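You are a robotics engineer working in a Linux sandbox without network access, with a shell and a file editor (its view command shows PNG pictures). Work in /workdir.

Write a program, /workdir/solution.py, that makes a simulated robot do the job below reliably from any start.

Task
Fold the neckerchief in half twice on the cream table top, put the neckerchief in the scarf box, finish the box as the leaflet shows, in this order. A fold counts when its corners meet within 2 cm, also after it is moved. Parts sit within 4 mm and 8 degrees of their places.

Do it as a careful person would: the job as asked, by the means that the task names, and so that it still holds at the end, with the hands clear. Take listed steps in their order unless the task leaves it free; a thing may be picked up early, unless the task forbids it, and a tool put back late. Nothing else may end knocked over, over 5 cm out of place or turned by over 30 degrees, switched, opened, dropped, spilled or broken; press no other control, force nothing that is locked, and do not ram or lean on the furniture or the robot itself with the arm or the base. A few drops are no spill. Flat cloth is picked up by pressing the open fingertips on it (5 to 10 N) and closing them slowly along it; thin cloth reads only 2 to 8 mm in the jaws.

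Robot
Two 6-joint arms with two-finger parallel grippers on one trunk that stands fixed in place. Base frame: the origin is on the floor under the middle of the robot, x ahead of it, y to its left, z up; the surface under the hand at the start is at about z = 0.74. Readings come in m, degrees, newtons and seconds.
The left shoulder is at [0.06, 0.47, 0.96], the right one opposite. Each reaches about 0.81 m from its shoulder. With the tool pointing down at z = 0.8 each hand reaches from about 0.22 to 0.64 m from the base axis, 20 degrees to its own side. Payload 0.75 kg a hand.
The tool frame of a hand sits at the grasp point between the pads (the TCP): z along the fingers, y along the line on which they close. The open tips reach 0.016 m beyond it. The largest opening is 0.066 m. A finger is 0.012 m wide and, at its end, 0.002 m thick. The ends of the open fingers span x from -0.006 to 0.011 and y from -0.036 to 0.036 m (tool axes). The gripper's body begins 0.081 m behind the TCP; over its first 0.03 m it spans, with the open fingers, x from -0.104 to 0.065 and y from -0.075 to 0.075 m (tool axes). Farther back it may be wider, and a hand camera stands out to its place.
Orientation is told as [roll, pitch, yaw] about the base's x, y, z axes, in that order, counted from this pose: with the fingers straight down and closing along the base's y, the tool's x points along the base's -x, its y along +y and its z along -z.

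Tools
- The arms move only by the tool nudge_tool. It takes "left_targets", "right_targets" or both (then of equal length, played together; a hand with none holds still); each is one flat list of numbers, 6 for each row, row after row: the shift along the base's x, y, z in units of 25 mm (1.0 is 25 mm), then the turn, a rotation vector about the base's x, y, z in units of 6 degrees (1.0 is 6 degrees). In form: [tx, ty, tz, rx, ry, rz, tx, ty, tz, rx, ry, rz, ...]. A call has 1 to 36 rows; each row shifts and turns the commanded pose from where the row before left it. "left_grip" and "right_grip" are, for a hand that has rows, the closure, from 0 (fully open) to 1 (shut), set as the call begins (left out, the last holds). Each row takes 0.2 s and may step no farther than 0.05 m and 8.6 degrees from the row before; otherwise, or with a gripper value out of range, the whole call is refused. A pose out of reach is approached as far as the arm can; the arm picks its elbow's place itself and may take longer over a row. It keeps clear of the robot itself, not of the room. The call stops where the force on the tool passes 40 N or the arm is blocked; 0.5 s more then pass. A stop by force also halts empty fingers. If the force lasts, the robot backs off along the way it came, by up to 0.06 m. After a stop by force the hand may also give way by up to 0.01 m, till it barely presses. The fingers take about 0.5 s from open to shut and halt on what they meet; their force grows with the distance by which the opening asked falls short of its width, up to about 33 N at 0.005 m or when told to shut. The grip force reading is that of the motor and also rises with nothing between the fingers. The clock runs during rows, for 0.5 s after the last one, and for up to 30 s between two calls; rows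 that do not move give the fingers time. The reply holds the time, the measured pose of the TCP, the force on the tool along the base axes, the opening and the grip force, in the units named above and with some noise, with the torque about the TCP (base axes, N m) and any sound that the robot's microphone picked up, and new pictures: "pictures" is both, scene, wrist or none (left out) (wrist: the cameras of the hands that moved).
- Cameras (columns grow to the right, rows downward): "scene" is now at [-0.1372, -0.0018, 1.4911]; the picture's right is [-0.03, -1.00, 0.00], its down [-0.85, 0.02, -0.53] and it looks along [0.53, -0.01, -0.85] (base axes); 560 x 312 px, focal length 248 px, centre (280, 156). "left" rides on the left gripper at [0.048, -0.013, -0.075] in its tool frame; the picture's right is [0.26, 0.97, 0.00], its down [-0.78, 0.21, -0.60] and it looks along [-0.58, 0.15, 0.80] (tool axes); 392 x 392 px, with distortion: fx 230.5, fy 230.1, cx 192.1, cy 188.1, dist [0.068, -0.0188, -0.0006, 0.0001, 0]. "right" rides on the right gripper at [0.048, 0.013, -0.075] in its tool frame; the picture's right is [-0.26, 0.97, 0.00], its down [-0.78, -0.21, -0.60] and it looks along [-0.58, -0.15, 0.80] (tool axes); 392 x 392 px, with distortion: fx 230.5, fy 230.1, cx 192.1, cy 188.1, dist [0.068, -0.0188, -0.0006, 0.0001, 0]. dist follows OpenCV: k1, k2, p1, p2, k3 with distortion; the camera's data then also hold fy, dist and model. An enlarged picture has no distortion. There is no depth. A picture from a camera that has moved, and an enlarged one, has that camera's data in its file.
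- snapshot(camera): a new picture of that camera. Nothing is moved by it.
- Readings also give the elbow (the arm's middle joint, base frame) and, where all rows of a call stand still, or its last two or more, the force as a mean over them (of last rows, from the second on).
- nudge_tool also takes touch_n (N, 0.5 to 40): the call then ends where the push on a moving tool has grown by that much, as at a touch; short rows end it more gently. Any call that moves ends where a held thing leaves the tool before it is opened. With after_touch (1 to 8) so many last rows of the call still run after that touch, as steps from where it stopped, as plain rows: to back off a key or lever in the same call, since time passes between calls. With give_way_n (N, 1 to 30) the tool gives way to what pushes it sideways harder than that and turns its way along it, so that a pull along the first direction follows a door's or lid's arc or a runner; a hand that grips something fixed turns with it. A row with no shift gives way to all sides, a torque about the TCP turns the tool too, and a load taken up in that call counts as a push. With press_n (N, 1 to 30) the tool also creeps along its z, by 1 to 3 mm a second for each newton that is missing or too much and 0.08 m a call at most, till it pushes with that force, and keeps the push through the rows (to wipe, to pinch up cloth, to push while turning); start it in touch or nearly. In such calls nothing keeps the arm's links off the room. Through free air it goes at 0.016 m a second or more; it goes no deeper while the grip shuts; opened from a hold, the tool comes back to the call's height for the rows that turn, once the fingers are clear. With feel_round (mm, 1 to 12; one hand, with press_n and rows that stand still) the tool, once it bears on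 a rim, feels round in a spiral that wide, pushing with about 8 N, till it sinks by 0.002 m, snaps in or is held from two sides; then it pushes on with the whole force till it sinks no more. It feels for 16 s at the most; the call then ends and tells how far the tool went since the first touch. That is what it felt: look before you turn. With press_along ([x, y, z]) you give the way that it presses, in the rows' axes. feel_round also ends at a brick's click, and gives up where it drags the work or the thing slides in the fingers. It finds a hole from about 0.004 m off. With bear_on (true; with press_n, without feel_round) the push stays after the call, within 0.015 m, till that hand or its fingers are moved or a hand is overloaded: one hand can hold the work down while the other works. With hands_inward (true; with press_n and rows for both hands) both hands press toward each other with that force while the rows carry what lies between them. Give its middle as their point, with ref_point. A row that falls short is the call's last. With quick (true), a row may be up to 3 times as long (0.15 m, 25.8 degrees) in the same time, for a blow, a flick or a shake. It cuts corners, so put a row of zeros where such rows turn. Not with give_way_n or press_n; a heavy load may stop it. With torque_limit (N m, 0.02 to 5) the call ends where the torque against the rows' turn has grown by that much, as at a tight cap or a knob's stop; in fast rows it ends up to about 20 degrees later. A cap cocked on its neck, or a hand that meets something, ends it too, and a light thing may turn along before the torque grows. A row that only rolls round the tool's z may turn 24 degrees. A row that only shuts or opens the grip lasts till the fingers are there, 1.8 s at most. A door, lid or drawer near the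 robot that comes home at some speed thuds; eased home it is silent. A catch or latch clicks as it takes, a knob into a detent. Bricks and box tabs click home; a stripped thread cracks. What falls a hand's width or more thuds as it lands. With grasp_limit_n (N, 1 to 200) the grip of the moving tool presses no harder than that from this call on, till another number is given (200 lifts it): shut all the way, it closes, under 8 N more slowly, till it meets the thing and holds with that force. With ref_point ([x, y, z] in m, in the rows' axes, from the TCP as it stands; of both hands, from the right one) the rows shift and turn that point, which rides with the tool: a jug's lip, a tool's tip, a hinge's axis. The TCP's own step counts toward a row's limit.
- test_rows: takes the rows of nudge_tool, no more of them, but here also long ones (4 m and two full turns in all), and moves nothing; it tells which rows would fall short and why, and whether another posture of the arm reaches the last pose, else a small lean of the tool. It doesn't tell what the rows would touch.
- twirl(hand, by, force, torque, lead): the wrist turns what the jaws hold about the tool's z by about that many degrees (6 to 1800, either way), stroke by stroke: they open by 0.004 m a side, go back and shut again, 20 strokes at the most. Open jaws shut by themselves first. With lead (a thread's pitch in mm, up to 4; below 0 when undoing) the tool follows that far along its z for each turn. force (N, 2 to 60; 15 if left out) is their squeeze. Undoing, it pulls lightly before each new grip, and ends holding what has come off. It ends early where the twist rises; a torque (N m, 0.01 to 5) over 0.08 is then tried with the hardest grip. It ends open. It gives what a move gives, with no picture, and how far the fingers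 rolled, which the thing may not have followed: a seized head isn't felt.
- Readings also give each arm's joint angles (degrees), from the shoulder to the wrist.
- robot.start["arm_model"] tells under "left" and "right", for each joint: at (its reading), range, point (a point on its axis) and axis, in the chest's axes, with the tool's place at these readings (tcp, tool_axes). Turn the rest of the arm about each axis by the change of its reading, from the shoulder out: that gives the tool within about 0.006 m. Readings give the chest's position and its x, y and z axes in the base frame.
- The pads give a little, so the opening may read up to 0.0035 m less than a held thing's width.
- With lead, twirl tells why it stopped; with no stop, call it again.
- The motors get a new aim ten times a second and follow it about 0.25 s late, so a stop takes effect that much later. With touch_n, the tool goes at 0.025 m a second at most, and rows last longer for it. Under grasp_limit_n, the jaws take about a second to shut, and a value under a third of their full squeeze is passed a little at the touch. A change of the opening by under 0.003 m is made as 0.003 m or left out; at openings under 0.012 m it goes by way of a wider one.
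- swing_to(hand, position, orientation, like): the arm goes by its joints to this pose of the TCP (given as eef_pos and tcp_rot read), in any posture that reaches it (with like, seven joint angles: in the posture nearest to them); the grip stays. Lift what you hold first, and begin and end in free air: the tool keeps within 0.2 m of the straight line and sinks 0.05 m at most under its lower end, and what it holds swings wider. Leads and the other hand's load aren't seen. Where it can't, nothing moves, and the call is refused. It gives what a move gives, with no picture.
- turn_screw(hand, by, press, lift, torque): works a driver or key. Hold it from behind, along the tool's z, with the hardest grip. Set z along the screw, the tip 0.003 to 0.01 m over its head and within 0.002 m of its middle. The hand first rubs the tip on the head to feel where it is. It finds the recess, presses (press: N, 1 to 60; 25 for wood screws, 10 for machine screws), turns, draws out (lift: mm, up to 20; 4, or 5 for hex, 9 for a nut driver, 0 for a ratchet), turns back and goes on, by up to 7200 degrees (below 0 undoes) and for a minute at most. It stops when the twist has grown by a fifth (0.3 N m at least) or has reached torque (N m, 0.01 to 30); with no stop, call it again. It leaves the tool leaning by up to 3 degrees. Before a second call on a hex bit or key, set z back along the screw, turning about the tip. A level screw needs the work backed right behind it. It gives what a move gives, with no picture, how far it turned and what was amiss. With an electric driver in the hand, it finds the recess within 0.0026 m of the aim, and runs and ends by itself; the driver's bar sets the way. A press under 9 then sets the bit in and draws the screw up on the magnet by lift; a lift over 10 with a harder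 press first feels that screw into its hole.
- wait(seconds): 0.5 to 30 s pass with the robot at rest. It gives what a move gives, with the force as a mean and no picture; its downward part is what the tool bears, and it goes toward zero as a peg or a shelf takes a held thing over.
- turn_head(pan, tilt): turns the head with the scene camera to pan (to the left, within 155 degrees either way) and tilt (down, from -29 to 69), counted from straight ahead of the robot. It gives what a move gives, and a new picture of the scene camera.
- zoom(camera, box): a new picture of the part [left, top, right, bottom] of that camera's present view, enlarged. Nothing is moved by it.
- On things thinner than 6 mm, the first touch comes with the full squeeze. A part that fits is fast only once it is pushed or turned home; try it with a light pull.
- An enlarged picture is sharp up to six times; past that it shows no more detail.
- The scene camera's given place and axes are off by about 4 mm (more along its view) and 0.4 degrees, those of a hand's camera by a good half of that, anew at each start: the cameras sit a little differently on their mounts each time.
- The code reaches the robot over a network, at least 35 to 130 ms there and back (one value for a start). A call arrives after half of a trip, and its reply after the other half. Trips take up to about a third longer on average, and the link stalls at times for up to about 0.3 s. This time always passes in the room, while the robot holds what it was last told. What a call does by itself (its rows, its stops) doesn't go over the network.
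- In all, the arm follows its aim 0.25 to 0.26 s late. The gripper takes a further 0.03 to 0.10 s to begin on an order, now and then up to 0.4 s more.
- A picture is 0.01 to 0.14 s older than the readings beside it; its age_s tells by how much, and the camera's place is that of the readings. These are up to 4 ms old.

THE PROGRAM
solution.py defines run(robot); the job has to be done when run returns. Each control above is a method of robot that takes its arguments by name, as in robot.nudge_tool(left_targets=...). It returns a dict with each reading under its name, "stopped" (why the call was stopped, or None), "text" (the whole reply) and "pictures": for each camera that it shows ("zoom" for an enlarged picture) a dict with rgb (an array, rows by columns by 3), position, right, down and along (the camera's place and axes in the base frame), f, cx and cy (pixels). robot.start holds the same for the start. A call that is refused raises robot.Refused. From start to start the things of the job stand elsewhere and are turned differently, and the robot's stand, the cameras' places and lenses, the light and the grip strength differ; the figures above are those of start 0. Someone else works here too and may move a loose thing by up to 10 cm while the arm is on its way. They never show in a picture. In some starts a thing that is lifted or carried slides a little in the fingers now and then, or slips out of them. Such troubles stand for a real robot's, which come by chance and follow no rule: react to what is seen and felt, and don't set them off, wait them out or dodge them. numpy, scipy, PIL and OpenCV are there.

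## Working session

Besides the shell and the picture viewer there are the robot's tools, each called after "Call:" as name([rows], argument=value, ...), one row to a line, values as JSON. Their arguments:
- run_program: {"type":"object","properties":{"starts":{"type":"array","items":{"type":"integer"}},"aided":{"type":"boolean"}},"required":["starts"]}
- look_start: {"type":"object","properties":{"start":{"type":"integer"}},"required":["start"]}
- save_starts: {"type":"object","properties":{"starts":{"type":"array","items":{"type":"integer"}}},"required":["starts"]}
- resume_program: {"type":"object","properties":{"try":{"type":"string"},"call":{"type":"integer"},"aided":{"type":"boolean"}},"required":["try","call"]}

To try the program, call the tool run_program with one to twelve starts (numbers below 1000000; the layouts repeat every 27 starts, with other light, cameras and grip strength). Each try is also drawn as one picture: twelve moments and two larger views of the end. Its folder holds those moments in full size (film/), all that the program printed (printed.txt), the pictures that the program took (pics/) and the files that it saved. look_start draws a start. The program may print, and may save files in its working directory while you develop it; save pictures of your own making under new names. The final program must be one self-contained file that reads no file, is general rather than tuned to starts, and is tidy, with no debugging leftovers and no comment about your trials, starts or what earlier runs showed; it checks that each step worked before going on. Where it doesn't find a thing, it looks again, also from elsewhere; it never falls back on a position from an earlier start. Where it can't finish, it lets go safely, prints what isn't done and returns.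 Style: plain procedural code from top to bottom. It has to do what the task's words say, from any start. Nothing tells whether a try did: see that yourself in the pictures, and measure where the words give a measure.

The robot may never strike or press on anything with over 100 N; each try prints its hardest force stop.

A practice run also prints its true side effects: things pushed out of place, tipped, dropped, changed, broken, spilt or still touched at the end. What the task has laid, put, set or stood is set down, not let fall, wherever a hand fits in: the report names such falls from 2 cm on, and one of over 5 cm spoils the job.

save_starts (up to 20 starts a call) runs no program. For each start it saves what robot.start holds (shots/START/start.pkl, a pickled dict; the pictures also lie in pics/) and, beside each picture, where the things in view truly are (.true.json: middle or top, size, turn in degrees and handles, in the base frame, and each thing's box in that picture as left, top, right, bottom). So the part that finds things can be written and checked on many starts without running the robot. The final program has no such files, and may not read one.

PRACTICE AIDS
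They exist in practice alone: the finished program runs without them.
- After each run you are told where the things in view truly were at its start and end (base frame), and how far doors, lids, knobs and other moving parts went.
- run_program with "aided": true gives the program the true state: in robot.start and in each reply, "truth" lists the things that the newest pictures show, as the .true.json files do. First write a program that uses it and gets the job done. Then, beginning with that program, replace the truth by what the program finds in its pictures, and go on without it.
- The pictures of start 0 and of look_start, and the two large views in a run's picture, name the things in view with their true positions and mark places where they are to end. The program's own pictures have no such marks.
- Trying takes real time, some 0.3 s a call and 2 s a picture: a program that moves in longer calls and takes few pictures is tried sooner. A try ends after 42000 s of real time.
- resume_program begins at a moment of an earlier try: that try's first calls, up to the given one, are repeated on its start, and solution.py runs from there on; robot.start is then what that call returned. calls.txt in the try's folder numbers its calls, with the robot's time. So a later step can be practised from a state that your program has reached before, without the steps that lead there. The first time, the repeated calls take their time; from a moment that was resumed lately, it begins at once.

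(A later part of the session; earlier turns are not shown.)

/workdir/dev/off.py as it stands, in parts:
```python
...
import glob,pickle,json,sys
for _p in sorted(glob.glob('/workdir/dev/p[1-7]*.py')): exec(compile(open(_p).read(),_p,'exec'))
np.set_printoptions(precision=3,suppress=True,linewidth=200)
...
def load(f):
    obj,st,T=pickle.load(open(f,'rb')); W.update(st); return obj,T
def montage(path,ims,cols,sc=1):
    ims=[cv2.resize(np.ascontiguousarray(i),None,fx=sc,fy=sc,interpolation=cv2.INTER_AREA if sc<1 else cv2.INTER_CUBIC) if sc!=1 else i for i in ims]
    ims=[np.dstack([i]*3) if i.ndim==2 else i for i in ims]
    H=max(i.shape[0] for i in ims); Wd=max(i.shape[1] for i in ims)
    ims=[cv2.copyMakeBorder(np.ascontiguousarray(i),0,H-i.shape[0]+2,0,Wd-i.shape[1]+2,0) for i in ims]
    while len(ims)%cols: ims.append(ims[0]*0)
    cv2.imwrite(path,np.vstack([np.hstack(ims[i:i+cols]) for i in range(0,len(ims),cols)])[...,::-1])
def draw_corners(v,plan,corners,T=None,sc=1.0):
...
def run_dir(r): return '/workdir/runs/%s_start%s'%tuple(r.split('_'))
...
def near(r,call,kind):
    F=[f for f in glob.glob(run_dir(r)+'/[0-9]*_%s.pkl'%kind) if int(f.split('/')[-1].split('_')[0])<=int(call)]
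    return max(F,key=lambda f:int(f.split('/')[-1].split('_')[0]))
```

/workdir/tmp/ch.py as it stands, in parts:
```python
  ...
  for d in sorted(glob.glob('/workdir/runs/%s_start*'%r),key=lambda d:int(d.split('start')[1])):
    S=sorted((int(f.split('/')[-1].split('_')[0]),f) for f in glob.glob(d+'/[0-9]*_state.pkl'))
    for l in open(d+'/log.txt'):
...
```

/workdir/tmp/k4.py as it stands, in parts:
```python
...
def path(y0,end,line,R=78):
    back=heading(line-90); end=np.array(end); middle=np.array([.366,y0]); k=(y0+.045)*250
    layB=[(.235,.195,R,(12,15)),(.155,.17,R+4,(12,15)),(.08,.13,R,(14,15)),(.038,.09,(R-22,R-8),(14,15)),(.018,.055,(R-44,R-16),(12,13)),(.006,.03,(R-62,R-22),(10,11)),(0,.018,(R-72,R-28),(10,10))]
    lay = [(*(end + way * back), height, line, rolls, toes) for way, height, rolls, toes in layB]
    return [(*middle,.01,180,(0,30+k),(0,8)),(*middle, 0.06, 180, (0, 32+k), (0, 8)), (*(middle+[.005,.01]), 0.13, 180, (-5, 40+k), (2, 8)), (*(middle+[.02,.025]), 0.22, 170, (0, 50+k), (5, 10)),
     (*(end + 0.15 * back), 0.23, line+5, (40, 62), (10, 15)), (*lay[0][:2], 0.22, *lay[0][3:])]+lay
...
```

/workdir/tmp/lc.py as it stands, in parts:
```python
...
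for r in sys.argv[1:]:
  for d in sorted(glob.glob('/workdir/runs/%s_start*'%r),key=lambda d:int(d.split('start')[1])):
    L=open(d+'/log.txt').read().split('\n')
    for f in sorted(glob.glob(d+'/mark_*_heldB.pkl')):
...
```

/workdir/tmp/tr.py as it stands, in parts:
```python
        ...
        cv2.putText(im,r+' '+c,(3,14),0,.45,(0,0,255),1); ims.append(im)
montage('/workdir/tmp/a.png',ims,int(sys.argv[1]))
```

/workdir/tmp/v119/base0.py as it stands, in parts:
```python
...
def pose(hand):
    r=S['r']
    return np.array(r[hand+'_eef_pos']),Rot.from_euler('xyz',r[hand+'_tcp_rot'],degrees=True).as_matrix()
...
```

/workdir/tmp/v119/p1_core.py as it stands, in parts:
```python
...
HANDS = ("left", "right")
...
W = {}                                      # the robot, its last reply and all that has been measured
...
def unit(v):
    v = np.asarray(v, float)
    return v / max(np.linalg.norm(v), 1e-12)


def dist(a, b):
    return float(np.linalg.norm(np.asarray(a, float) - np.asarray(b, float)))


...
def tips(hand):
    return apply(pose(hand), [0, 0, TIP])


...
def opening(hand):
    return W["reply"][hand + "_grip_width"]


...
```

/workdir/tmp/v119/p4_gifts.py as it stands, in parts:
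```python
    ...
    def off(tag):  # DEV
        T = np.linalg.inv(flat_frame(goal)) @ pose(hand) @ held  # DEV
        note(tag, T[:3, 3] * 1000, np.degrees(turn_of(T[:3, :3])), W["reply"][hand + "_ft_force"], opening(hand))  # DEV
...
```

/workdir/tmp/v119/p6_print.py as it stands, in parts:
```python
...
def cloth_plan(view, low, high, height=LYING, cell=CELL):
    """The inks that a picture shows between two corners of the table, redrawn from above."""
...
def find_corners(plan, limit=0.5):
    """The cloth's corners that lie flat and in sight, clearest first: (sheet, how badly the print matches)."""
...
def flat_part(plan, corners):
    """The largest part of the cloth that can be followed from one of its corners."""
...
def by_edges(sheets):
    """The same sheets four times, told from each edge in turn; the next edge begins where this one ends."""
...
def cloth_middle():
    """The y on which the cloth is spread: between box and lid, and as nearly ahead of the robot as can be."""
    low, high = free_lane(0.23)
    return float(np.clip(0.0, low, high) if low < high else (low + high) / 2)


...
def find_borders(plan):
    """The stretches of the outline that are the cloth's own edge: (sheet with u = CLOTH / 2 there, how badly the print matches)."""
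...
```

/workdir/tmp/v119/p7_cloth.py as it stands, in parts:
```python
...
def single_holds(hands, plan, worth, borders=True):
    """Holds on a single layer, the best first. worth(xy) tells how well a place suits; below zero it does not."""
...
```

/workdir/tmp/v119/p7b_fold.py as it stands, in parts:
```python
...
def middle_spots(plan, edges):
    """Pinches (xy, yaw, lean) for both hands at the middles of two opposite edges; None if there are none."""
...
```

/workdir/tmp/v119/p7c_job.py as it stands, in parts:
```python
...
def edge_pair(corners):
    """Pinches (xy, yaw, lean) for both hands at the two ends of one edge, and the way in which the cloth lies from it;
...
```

```bash
cd /workdir; for r in 111 117; do python3 tmp/us.py $r | grep -A2 -E "FIRST_FOLD|SECOND_FOLD" | grep -B1 -A1 "BY_EDGE" | cut -c1-150; done | head -70
```

```text
   289 #157 FIRST_FOLD w22/22 laidA[16/49] n2/20 S[16/49/406] ONCE[12,9,18] ONCE[38,-3,31] 
   337 #184 BY_EDGE w27/23 len0.33 t301 n1/16 
   401 #215 BY_EDGE n1/16 
--
--
   840 #487 FROM_HEAP lC w23 ~ rC w23 PC ~ lC w22 t302 L c.02/7 c.02/6 n4/41 
   977 #557 BY_EDGE w23/29 len0.33 t282 L c.01/5 c.03/6 n3/47 c.01/5 c.03/6
--
--
   561 #297 FIRST_FOLD n4/49 
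   576 #307 BY_EDGE w19/22 len0.33 t312 L c.07/7 c.09/10 n3/44 c.07/7 c.09/10 
   655 #345 FIRST_FOLD n3/44 c.07/7 c.09/10 
   671 #355 FIRST_FOLD n3/44 
   687 #365 BY_EDGE w22/22 len0.33 t297 n4/49 c.11/9 c.14/8 
   762 #410 BY_EDGE w22/22 len0.33 t316 L c.06/6 c.07/9 n3/38 
--
   818 #444 SECOND_FOLD s7[0,3] s9[-3,-2] s11[1,1] p28 p8 n2/9 S[10/16/356] 
   911 #514 BY_EDGE w22/22 len0.33 t296 n4/49 
   967 #546 FIRST_FOLD w22/22 laidA[13/14] n2/21 S[14/14/396] ONCE[6,5,5] ONCE[7,-3,11]
--
   595 #314 FIRST_FOLD w22/22 laidA[11/27] n2/21 S[11/27/397] ONCE[12,12,14] 
   641 #341 BY_EDGE w28/19 len0.33 t300 n3/45 
   699 #373 FIRST_FOLD w22/22 laidA[8/23] n2/20 S[9/22/395] ONCE[13,14,12] 
   746 #400 BY_EDGE w25/22 len0.33 t293 n1/7 
   804 #431 FROM_HEAP lb w22 ~ rC w50 ~ rC w19 PC ~ ~ ~ lb w0 ~ lC w22 PC ~ rC w22 t300 <l K+1 D+1 x0> L n1/0
--
   542 #336 SECOND_FOLD s6[0,0] p18 p5 n2/18 S[11/39/352] 
   606 #374 BY_EDGE w19/22 len0.33 t304 n4/49 
   672 #417 FIRST_FOLD w22/22 laidA[10/44] n2/21 S[10/44/397] ONCE[3,-2,6] ONCE[2,0,6] 
--
   485 #265 SECOND_FOLD s8[1,3] s10[-2,0] s13[0,1] p18 p0 n2/20 S[6/18/361] 
   596 #351 BY_EDGE w31/23 len0.33 t296 n2/16 
   658 #390 BY_EDGE w31/21 len0.33 t283 n2/10 
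--
--
   887 #488 SECOND_FOLD s13[-2,3] s15[0,-1] p24 p0 n2/9 S[12/31/357] 
   967 #541 BY_EDGE w24/123 n1/20 S[17/26/359]
117_start10 n1/2 
--
   468 #277 FIRST_FOLD w21/21 laidA[9/16] n2/18 S[9/15/395] 
   514 #304 BY_EDGE w24/27 len0.33 t301 n2/16 
   570 #335 FROM_HEAP rb w21 ~ lC w24 PC ~ rC w27 ~ rC w21 PC ~ lC w24 t298 <r K+1 D+1 x0> L n4/48 
```

```bash
cd /workdir; for r in 111 117; do python3 tmp/us.py $r | awk '/^1/{n=$1} /BY_EDGE/ && prev ~ /S\[/ {print n,$1,$2,$4,$NF} {prev=$0}'; done; ls runs | grep 111 | head -3; ls runs/111_start0 | head -5
```

```text
111_start1 337 #184 w27/23 n1/16
117_start3 911 #514 w22/22 n4/49
117_start5 641 #341 w28/19 n3/45
117_start5 746 #400 w25/22 n1/7
117_start6 606 #374 w19/22 n4/49
117_start7 596 #351 w31/23 n2/16
117_start8 967 #541 w24/123 S[17/26/359]
117_start20 514 #304 w24/27 n2/16
111_start0
111_start1
111_start11
141_state.pkl
141_tip.pkl
142_close_right.pkl
163_state.pkl
163_tip.pkl
```

```bash
cd /workdir; cat > tmp/ba.py <<'E'
import sys; sys.path.insert(0,'/workdir/dev')
from off import *
A=[];B=[]
for a in sys.argv[1:]:
    r,c=a.split(':'); F=sorted(glob.glob(run_dir(r)+'/[0-9]*_state.pkl'),key=lambda f:int(f.split('/')[-1].split('_')[0])); k=F.index(near(r,c,'state'))
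    for f,ims in ((F[k],A),(F[k+1],B)):
        v,T=load(f); y=cloth_middle(); plan=cloth_plan(v,np.array([.2,y-.3]),np.array([.72,y+.3])); im=draw_corners(v,plan,[],T,.56); cv2.putText(im,a,(3,14),0,.45,(0,0,255),1); ims.append(im)
n=7; ims=[]
for k in range(0,len(A),n): ims+=(A[k:k+n]+[A[0]*0]*n)[:n]+(B[k:k+n]+[A[0]*0]*n)[:n]
montage('/workdir/tmp/a.png',ims,n)
E
python3 tmp/ba.py 111_1:184 117_5:400 117_7:351 117_20:304 117_3:514 117_5:341 117_6:374 119_29:165 119_29:560 119_30:206 119_30:335 119_34:353 119_37:257 119_48:344
```

```text
(no output)
```

View /workdir/tmp/a.png

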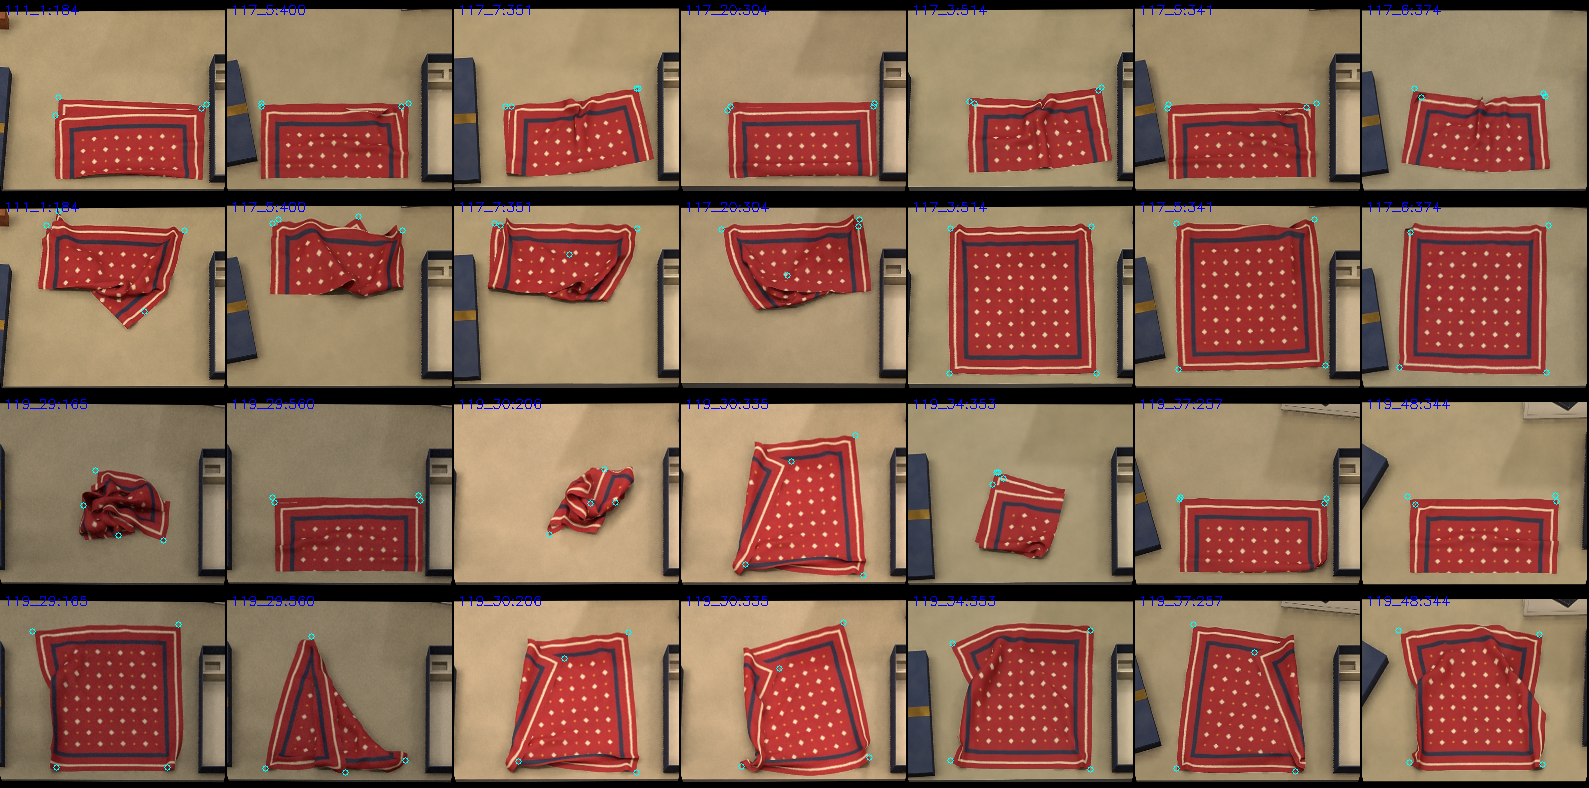

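```bash
cd /workdir; cat > tmp/kl.py <<'E'
import sys,re; sys.path.insert(0,'/workdir/dev')
from off import *
ims=[]; lo,hi=float(sys.argv[1]),float(sys.argv[2])
for r in sys.argv[3:]:
  for d in sorted(glob.glob('/workdir/runs/%s_start*'%r),key=lambda d:int(d.split('start')[1])):
    name=r+'_'+d.split('start')[1]; t=[]; pend=None
    for l in open(d+'/log.txt'):
        p=l.split()
        if len(p)<4: continue
        if p[2]=='HOLD': c=p[1][1:]; t=[]
        if p[2]=='taut': t.append(float(re.findall(r'[\d.]+',l)[-1]))
        if p[2]=='SENSE': pend=(c,t,p[3][0]+p[4][:2])
        if p[2]=='NODES' and pend:
            c,t,k=pend; pend=None
            if lo<t[0]<hi or ('-' in k and lo<320<hi):
                (v,_,spot),T=load(near(name,c,'tip')); y=cloth_middle(); plan=cloth_plan(v,np.array([.2,y-.3]),np.array([.72,y+.3])); sc=.65
                im=draw_corners(v,plan,find_corners(plan,.42),T,sc); q=(spot[0]-plan['low'])/(.0015/sc); cv2.circle(im,(int(im.shape[1]-1-q[1]),int(im.shape[0]-1-q[0])),4,(255,255,0),2)
                cv2.putText(im,'%s %s %s t%.0f n%s'%(name,c,k,t[0],p[4]),(3,215),0,.45,(0,0,255),1); ims.append(im)
montage('/workdir/tmp/a.png',ims[:24],6)
E
python3 tmp/kl.py 308 326 118 119
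```

```text
(no output)
```

View /workdir/tmp/a.png

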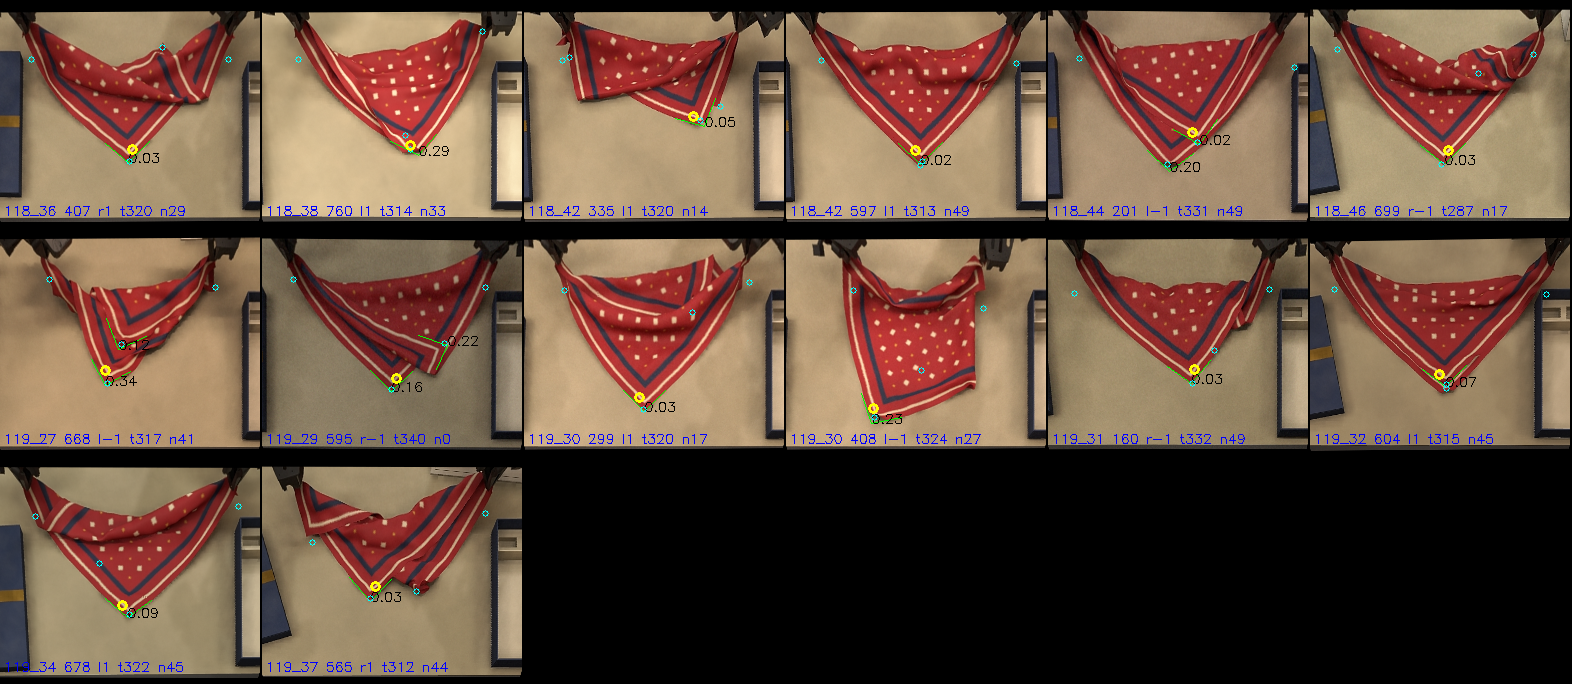

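```bash
cd /workdir; cat > tmp/asym.py <<'E'
import sys; sys.path.insert(0,'/workdir/dev')
from off import *
def cs(l): return np.array([float(x) for x in l.split('[')[1].split(']')[0].split()]).reshape(4,3)*1000
for r in sys.argv[1:]:
  for d in sorted(glob.glob('/workdir/runs/%s_start*'%r),key=lambda d:int(d.split('start')[1])):
    L=open(d+'/log.txt').read().split('\n'); name=r+'_'+d.split('start')[1]
    def at(tag,n,after=False):
        c=[cs(l) for l in L if ' %s ['%tag in l and (int(l.split()[1][1:])>n if after else int(l.split()[1][1:])<=n)]
        return (c[0] if after else c[-1]) if c else None
    for f in sorted(glob.glob(d+'/mark_*_heldB.pkl')):
        n=int(f.split('_')[-2]); o,dr,hg,ld=at('STATE',n),at('drawn',n),at('hangB',n,1),at('laidB',n,1)
        if ld is None: continue
        k=np.argsort(-o[:,1]); C=min(k[:2],key=lambda i:o[i,2]-.3*o[i,0]); B=min(k[2:],key=lambda i:o[i,2]-.3*o[i,0])
        u=unit(o[C,:2]-o[B,:2]); out=np.array([u[1],-u[0]]); mid=(o[C,:2]+o[B,:2])/2
        try: load(near(name,n,'step')); t0=tips('right')[:2]*1000
        except: t0=mid*np.nan
        load(near(name,n,'drawn')); t1=tips('right')*1000; r1=opening('right'); F=W['reply']['right_ft_force']; tilt=np.degrees(pose('right')[2,1])
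        W.update(pickle.load(open(f,'rb'))[0])
        print(name,n,'aim %5.1f'%((t0-mid)@u),'hand moved %5.1f %5.1f z %4.1f tilt %4.1f'%((t1[:2]-t0)@out,(t1[:2]-t0)@u,t1[2]-740,tilt),'| drawn L %3.0f R %3.0f'%(-(dr[C]-o[C])[:2]@u,(dr[B]-o[B])[:2]@u),'out L %3.0f R %3.0f'%((dr[C]-o[C])[:2]@out,(dr[B]-o[B])[:2]@out),
          '| len L %3.0f R %3.0f'%(dist(dr[C,:2],t1[:2]),dist(dr[B,:2],t1[:2])),'| hang dz %3.0f'%(hg[C,2]-hg[B,2]),'laid %3.0f %3.0f'%tuple((ld[C]-ld[B])[:2]),'R%.0f/%.0f L%.0f'%(r1*1e4,opening('right')*1e4,opening('left')*1e4))
E
python3 tmp/asym.py 117 118 119; cat tmp/dr.py
```

```text
117_0 285 aim   0.6 hand moved   1.6   2.8 z  9.0 tilt  0.7 | drawn L  19 R  24 out L  19 R  26 | len L 175 R 178 | hang dz  12 laid   3  -4 R20/20 L50
117_3 323 aim  -2.4 hand moved   1.6   3.0 z  6.0 tilt  0.9 | drawn L  32 R  35 out L  38 R  36 | len L 168 R 165 | hang dz  -2 laid  28  17 R20/17 L45
117_4 470 aim   3.9 hand moved   2.2   1.2 z  7.8 tilt  0.8 | drawn L  14 R  23 out L  23 R  33 | len L 177 R 179 | hang dz  12 laid  -9   5 R19/19 L28
117_6 363 aim   2.1 hand moved   2.6   2.1 z  9.1 tilt  0.5 | drawn L  28 R  28 out L  40 R  31 | len L 168 R 175 | hang dz  14 laid  -2  -3 R18/18 L5
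117_6 497 aim   5.3 hand moved   2.6   2.4 z  9.4 tilt  0.5 | drawn L  18 R  29 out L  26 R  32 | len L 173 R 178 | hang dz  14 laid  -2  -3 R14/14 L38
117_8 366 aim  -0.3 hand moved   1.8   3.0 z  8.9 tilt  0.6 | drawn L  17 R  25 out L  19 R  25 | len L 179 R 177 | hang dz  19 laid   7   2 R21/21 L33
117_10 328 aim   2.3 hand moved   1.4   2.2 z  5.8 tilt  0.4 | drawn L  18 R  23 out L  19 R  24 | len L 174 R 178 | hang dz  19 laid  -5  -1 R24/20 L24
117_13 352 aim   5.7 hand moved   2.2   0.9 z  6.8 tilt  0.2 | drawn L  17 R  25 out L  19 R  26 | len L 175 R 181 | hang dz  13 laid  -8   2 R33/23 L30
117_18 588 aim -10.7 hand moved   2.0   1.4 z  7.0 tilt  0.3 | drawn L  34 R  32 out L  36 R  31 | len L 176 R 159 | hang dz  -5 laid  37  11 R20/20 L20
117_20 513 aim  -5.2 hand moved   3.0   1.3 z  7.6 tilt  0.5 | drawn L  23 R  21 out L  32 R  25 | len L 180 R 173 | hang dz   0 laid   3   1 R21/21 L51
117_22 442 aim   4.8 hand moved   1.8   2.3 z  5.7 tilt  0.6 | drawn L  12 R  29 out L  16 R  27 | len L 176 R 173 | hang dz  12 laid  -3   4 R25/25 L28
118_28 486 aim   3.2 hand moved   2.1   1.7 z  8.0 tilt  0.5 | drawn L  14 R  24 out L  17 R  27 | len L 178 R 178 | hang dz  28 laid  -6   4 R22/22 L34
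118_36 646 aim  10.2 hand moved   0.5   2.1 z  7.4 tilt  0.3 | drawn L  20 R  36 out L  19 R  37 | len L 165 R 175 | hang dz  34 laid -27 -15 R18/18 L47
118_38 285 aim  11.5 hand moved   2.6   1.6 z  6.6 tilt  0.7 | drawn L  12 R  30 out L  16 R  33 | len L 168 R 176 | hang dz  25 laid -13   9 R24/24 L24
118_39 332 aim   8.4 hand moved   1.6   1.2 z  7.0 tilt  0.5 | drawn L  15 R  28 out L  19 R  26 | len L 174 R 181 | hang dz  14 laid  -4   5 R40/24 L26
118_39 543 aim  -1.3 hand moved   1.5   2.3 z  7.2 tilt  0.1 | drawn L  19 R  22 out L  20 R  20 | len L 177 R 177 | hang dz  14 laid   5   1 R26/22 L22
118_41 371 aim   5.3 hand moved   1.8   1.7 z  7.5 tilt  0.5 | drawn L  21 R  36 out L  26 R  43 | len L 170 R 171 | hang dz   2 laid  -2  17 R18/16 L21
118_43 297 aim  -4.3 hand moved   2.0   1.7 z  5.0 tilt  0.5 | drawn L  21 R  21 out L  24 R  24 | len L 179 R 174 | hang dz  11 laid  -2  -1 R20/20 L34
118_43 568 aim   4.7 hand moved   2.5   3.2 z  5.3 tilt  0.8 | drawn L  14 R  29 out L  16 R  27 | len L 176 R 177 | hang dz  14 laid  -6   1 R24/20 L20
118_44 332 aim  -4.6 hand moved   1.1   4.9 z  7.9 tilt  0.9 | drawn L  16 R  29 out L  19 R  29 | len L 181 R 169 | hang dz  13 laid  -5 -12 R17/17 L35
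118_46 389 aim  -0.4 hand moved   0.3   1.6 z  8.0 tilt  0.4 | drawn L  16 R  24 out L  18 R  24 | len L 181 R 175 | hang dz  19 laid  -2   5 R22/19 L22
118_51 249 aim  -4.3 hand moved   1.6   1.7 z  7.2 tilt  0.3 | drawn L  22 R  27 out L  21 R  27 | len L 179 R 169 | hang dz   9 laid  -2  -5 R25/16 L22
118_51 528 aim  -0.6 hand moved   3.1   1.0 z  6.9 tilt  0.5 | drawn L  20 R  21 out L  22 R  23 | len L 179 R 178 | hang dz  16 laid  -1  -4 R22/22 L67
118_52 427 aim   7.9 hand moved   3.5   2.7 z  9.2 tilt  0.6 | drawn L  13 R  30 out L  18 R  31 | len L 175 R 181 | hang dz  21 laid  -7  -5 R22/22 L34
118_53 306 aim  -6.9 hand moved   2.3   0.9 z  6.2 tilt  0.3 | drawn L  23 R  23 out L  27 R  23 | len L 181 R 169 | hang dz  12 laid  -4  -7 R17/17 L26
119_27 363 aim  17.8 hand moved  -0.4   3.3 z  8.7 tilt  0.6 | drawn L  14 R  22 out L  13 R  20 | len L 160 R 194 | hang dz  51 laid -49 -29 R15/15 L22
119_29 406 aim   9.2 hand moved   1.2   3.5 z 10.9 tilt  0.7 | drawn L  16 R  41 out L  22 R  44 | len L 171 R 174 | hang dz  16 laid -20  27 R19/15 L34
119_31 280 aim   7.5 hand moved   1.4   2.6 z  8.6 tilt  1.0 | drawn L   6 R  32 out L  13 R  32 | len L 179 R 175 | hang dz  13 laid  -4  -5 R21/20 L34
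119_33 460 aim   8.4 hand moved   2.0   3.1 z  8.8 tilt  0.3 | drawn L  11 R  28 out L  16 R  29 | len L 176 R 183 | hang dz  16 laid   8   3 R29/26 L19
119_34 322 aim   4.3 hand moved   0.9   2.8 z  5.8 tilt  0.2 | drawn L  18 R  21 out L  18 R  21 | len L 174 R 185 | hang dz  28 laid   4   1 R22/22 L16
119_35 671 aim  -4.4 hand moved   1.6   4.1 z  6.4 tilt  0.9 | drawn L  15 R  25 out L  18 R  27 | len L 181 R 171 | hang dz  15 laid   1   0 R42/21 L36
119_45 455 aim   2.4 hand moved   1.8   1.9 z  8.9 tilt  0.3 | drawn L  16 R  27 out L  17 R  25 | len L 178 R 176 | hang dz  17 laid  -9   4 R22/22 L51
119_48 524 aim   3.1 hand moved   2.4   1.6 z  7.4 tilt  0.5 | drawn L  15 R  28 out L  19 R  28 | len L 180 R 178 | hang dz  17 laid  -5   6 R32/26 L106
119_50 291 aim   6.4 hand moved   2.0   2.6 z  5.7 tilt  0.5 | drawn L   6 R  35 out L  14 R  45 | len L 179 R 173 | hang dz   2 laid   2  18 R28/25 L17
import sys,re; sys.path.insert(0,'/workdir/dev')
from off import *
# dr.py RUN : left wrist view of the middle line before the left pinch
ims=[]
for d in sorted(glob.glob('/workdir/runs/%s_start*'%sys.argv[1]),key=lambda d:int(d.split('start')[1])):
    L=open(d+'/log.txt').read().split('\n')
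    for i,l in enumerate(L):
        p=l.split()
        if len(p)>2 and p[2]=='length':
            c=int(p[1][1:]); w=[float(re.findall(r'[\d.]+',x)[-1])*1e4 for x in L[:i] if 'pinched' in x][-2:]
            F=sorted((int(f.split('/')[-1].split('_')[0]),f) for f in glob.glob(d+'/[0-9]*_drawn.pkl')); n,f=[x for x in F if x[0]<=c][-1]
            v,T=load(f); xy=tips('right')[:2]
            im=plan_of(v,xy-[.21,.09],xy+[.03,.09],.003,.0009)[0][::-1,::-1].copy(); im=np.clip(im.astype(float)*215/np.percentile(im[...,0],70),0,255).astype(np.uint8)
            cv2.putText(im,'%s %d w%.0f/%.0f'%(d.split('start')[1],n,*w),(2,im.shape[0]-4),0,.45,(0,0,255),1); ims.append(im)
montage('/workdir/tmp/a.png',ims,7)
```

```bash
cd /workdir; python3 - <<'E'
import sys,time; sys.path.insert(0,'/workdir/dev')
from off import *
import off; off.note=lambda *a:None
def T(n,f):
    t=time.process_time(); r=f(); print(n,'%.2f'%(time.process_time()-t)); return r
for r,c in(('119_45',383),('119_45',417)):
    v,_=load(near(r,c,'state')); y=cloth_middle()
    plan=T('plan',lambda:cloth_plan(v,np.array([.2,y-.3]),np.array([.68,y+.3])))
    C=T('corners',lambda:[s for s,_ in find_corners(plan,.4)])
    e=T('flat',lambda:by_edges(flat_part(plan,C)))
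    T('middle',lambda:middle_spots(plan,e)); T('pair',lambda:edge_pair(C)); T('borders',lambda:find_borders(plan))
    T('holds',lambda:single_holds(HANDS,plan,lambda xy:1.))
E
grep -n -A32 "^def clear_the_table" dev/*.py | cut -d- -f3-; grep -n -A5 "^def lift" dev/*.py;  sed -n 372,392p runs/119_start45/calls.txt | tr '\n' ';'
```

```text
plan 0.08
corners 2.19
flat 2.68
middle 1.65
pair 0.99
borders 3.95
holds 10.17
plan 0.05
corners 1.94
flat 1.79
middle 0.00
pair 0.02
borders 3.06
holds 7.96
dev/p4_gifts.py:341:def clear_the_table():
    """Moves the gifts that stand where the cloth is to be spread to one side."""
    stays = []
    for attempt in range(14):
        survey()
        inside = [name for name, xy in W["gifts"].items() if in_cloth_zone(xy) and stays.count(name) < 2]
        if not inside:
            return
        name = min(inside, key=lambda name: (stays.count(name), W["gifts"][name][0]))
        gift = locate_gift(name)
        hands = [] if gift is None else sorted(HANDS, key=lambda hand: any_grip(hand, gift)[1] + 1.5 * (hand == "left"))
        if not any(move_gift(hand, gift, lambda xy: np.inf if in_cloth_zone(xy, 0.03) else
                             3 * dist(xy, gift["place"][:2]) + 20 * max(dist(xy, shoulder(hand)[:2]) - 0.53, 0)) for hand in hands):
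            stays.append(name)


def pocket_place(name):
    return np.r_[apply(flat_frame(W["box"]), [POCKET_ROW, GIFTS[name][3], 0])[:2], W["box"][2] + 90]


def push_home(hand, held, goal, rim, home):
    """Sets what the hand holds over its seat, whose rim and floor are at these heights, and pushes it in."""
    def height():
        return (pose(hand) @ held)[2, 3] - W["table"]

    def seat(height):
        return flat_frame(goal, height) @ np.linalg.inv(held)

    def off(tag):  # DEV
        T = np.linalg.inv(flat_frame(goal)) @ pose(hand) @ held  # DEV
        note(tag, T[:3, 3] * 1000, np.degrees(turn_of(T[:3, :3])), W["reply"][hand + "_ft_force"], opening(hand))  # DEV
    for room in (0.022, 0.015, 0.009):
        glide({hand: [seat(min(rim + room, height() - 0.002))]}, step=0.008, rest=1)
dev/p4_gifts.py:52:def lift(hands, by, **options):
dev/p4_gifts.py-53-    return glide({hand: [shifted(pose(hand), UP * by)] for hand in hands}, step=0.015, **options)
dev/p4_gifts.py-54-
dev/p4_gifts.py-55-
dev/p4_gifts.py-56-def back_off(hand, by):
dev/p4_gifts.py-57-    """Draws the fingers back along their own line."""
372 672.1 s nudge_tool;373 677.0 s nudge_tool;374 684.5 s nudge_tool;375 686.7 s nudge_tool;376 688.3 s nudge_tool;377 689.3 s nudge_tool;378 694.1 s nudge_tool;379 694.2 s snapshot;380 694.8 s zoom;381 695.0 s zoom;382 695.1 s zoom;383 697.6 s snapshot;384 702.9 s nudge_tool;385 704.1 s nudge_tool;386 704.9 s nudge_tool;387 705.6 s nudge_tool;388 706.4 s nudge_tool;389 707.2 s nudge_tool;390 708.0 s nudge_tool;391 708.8 s nudge_tool;392 710.0 s nudge_tool;
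```

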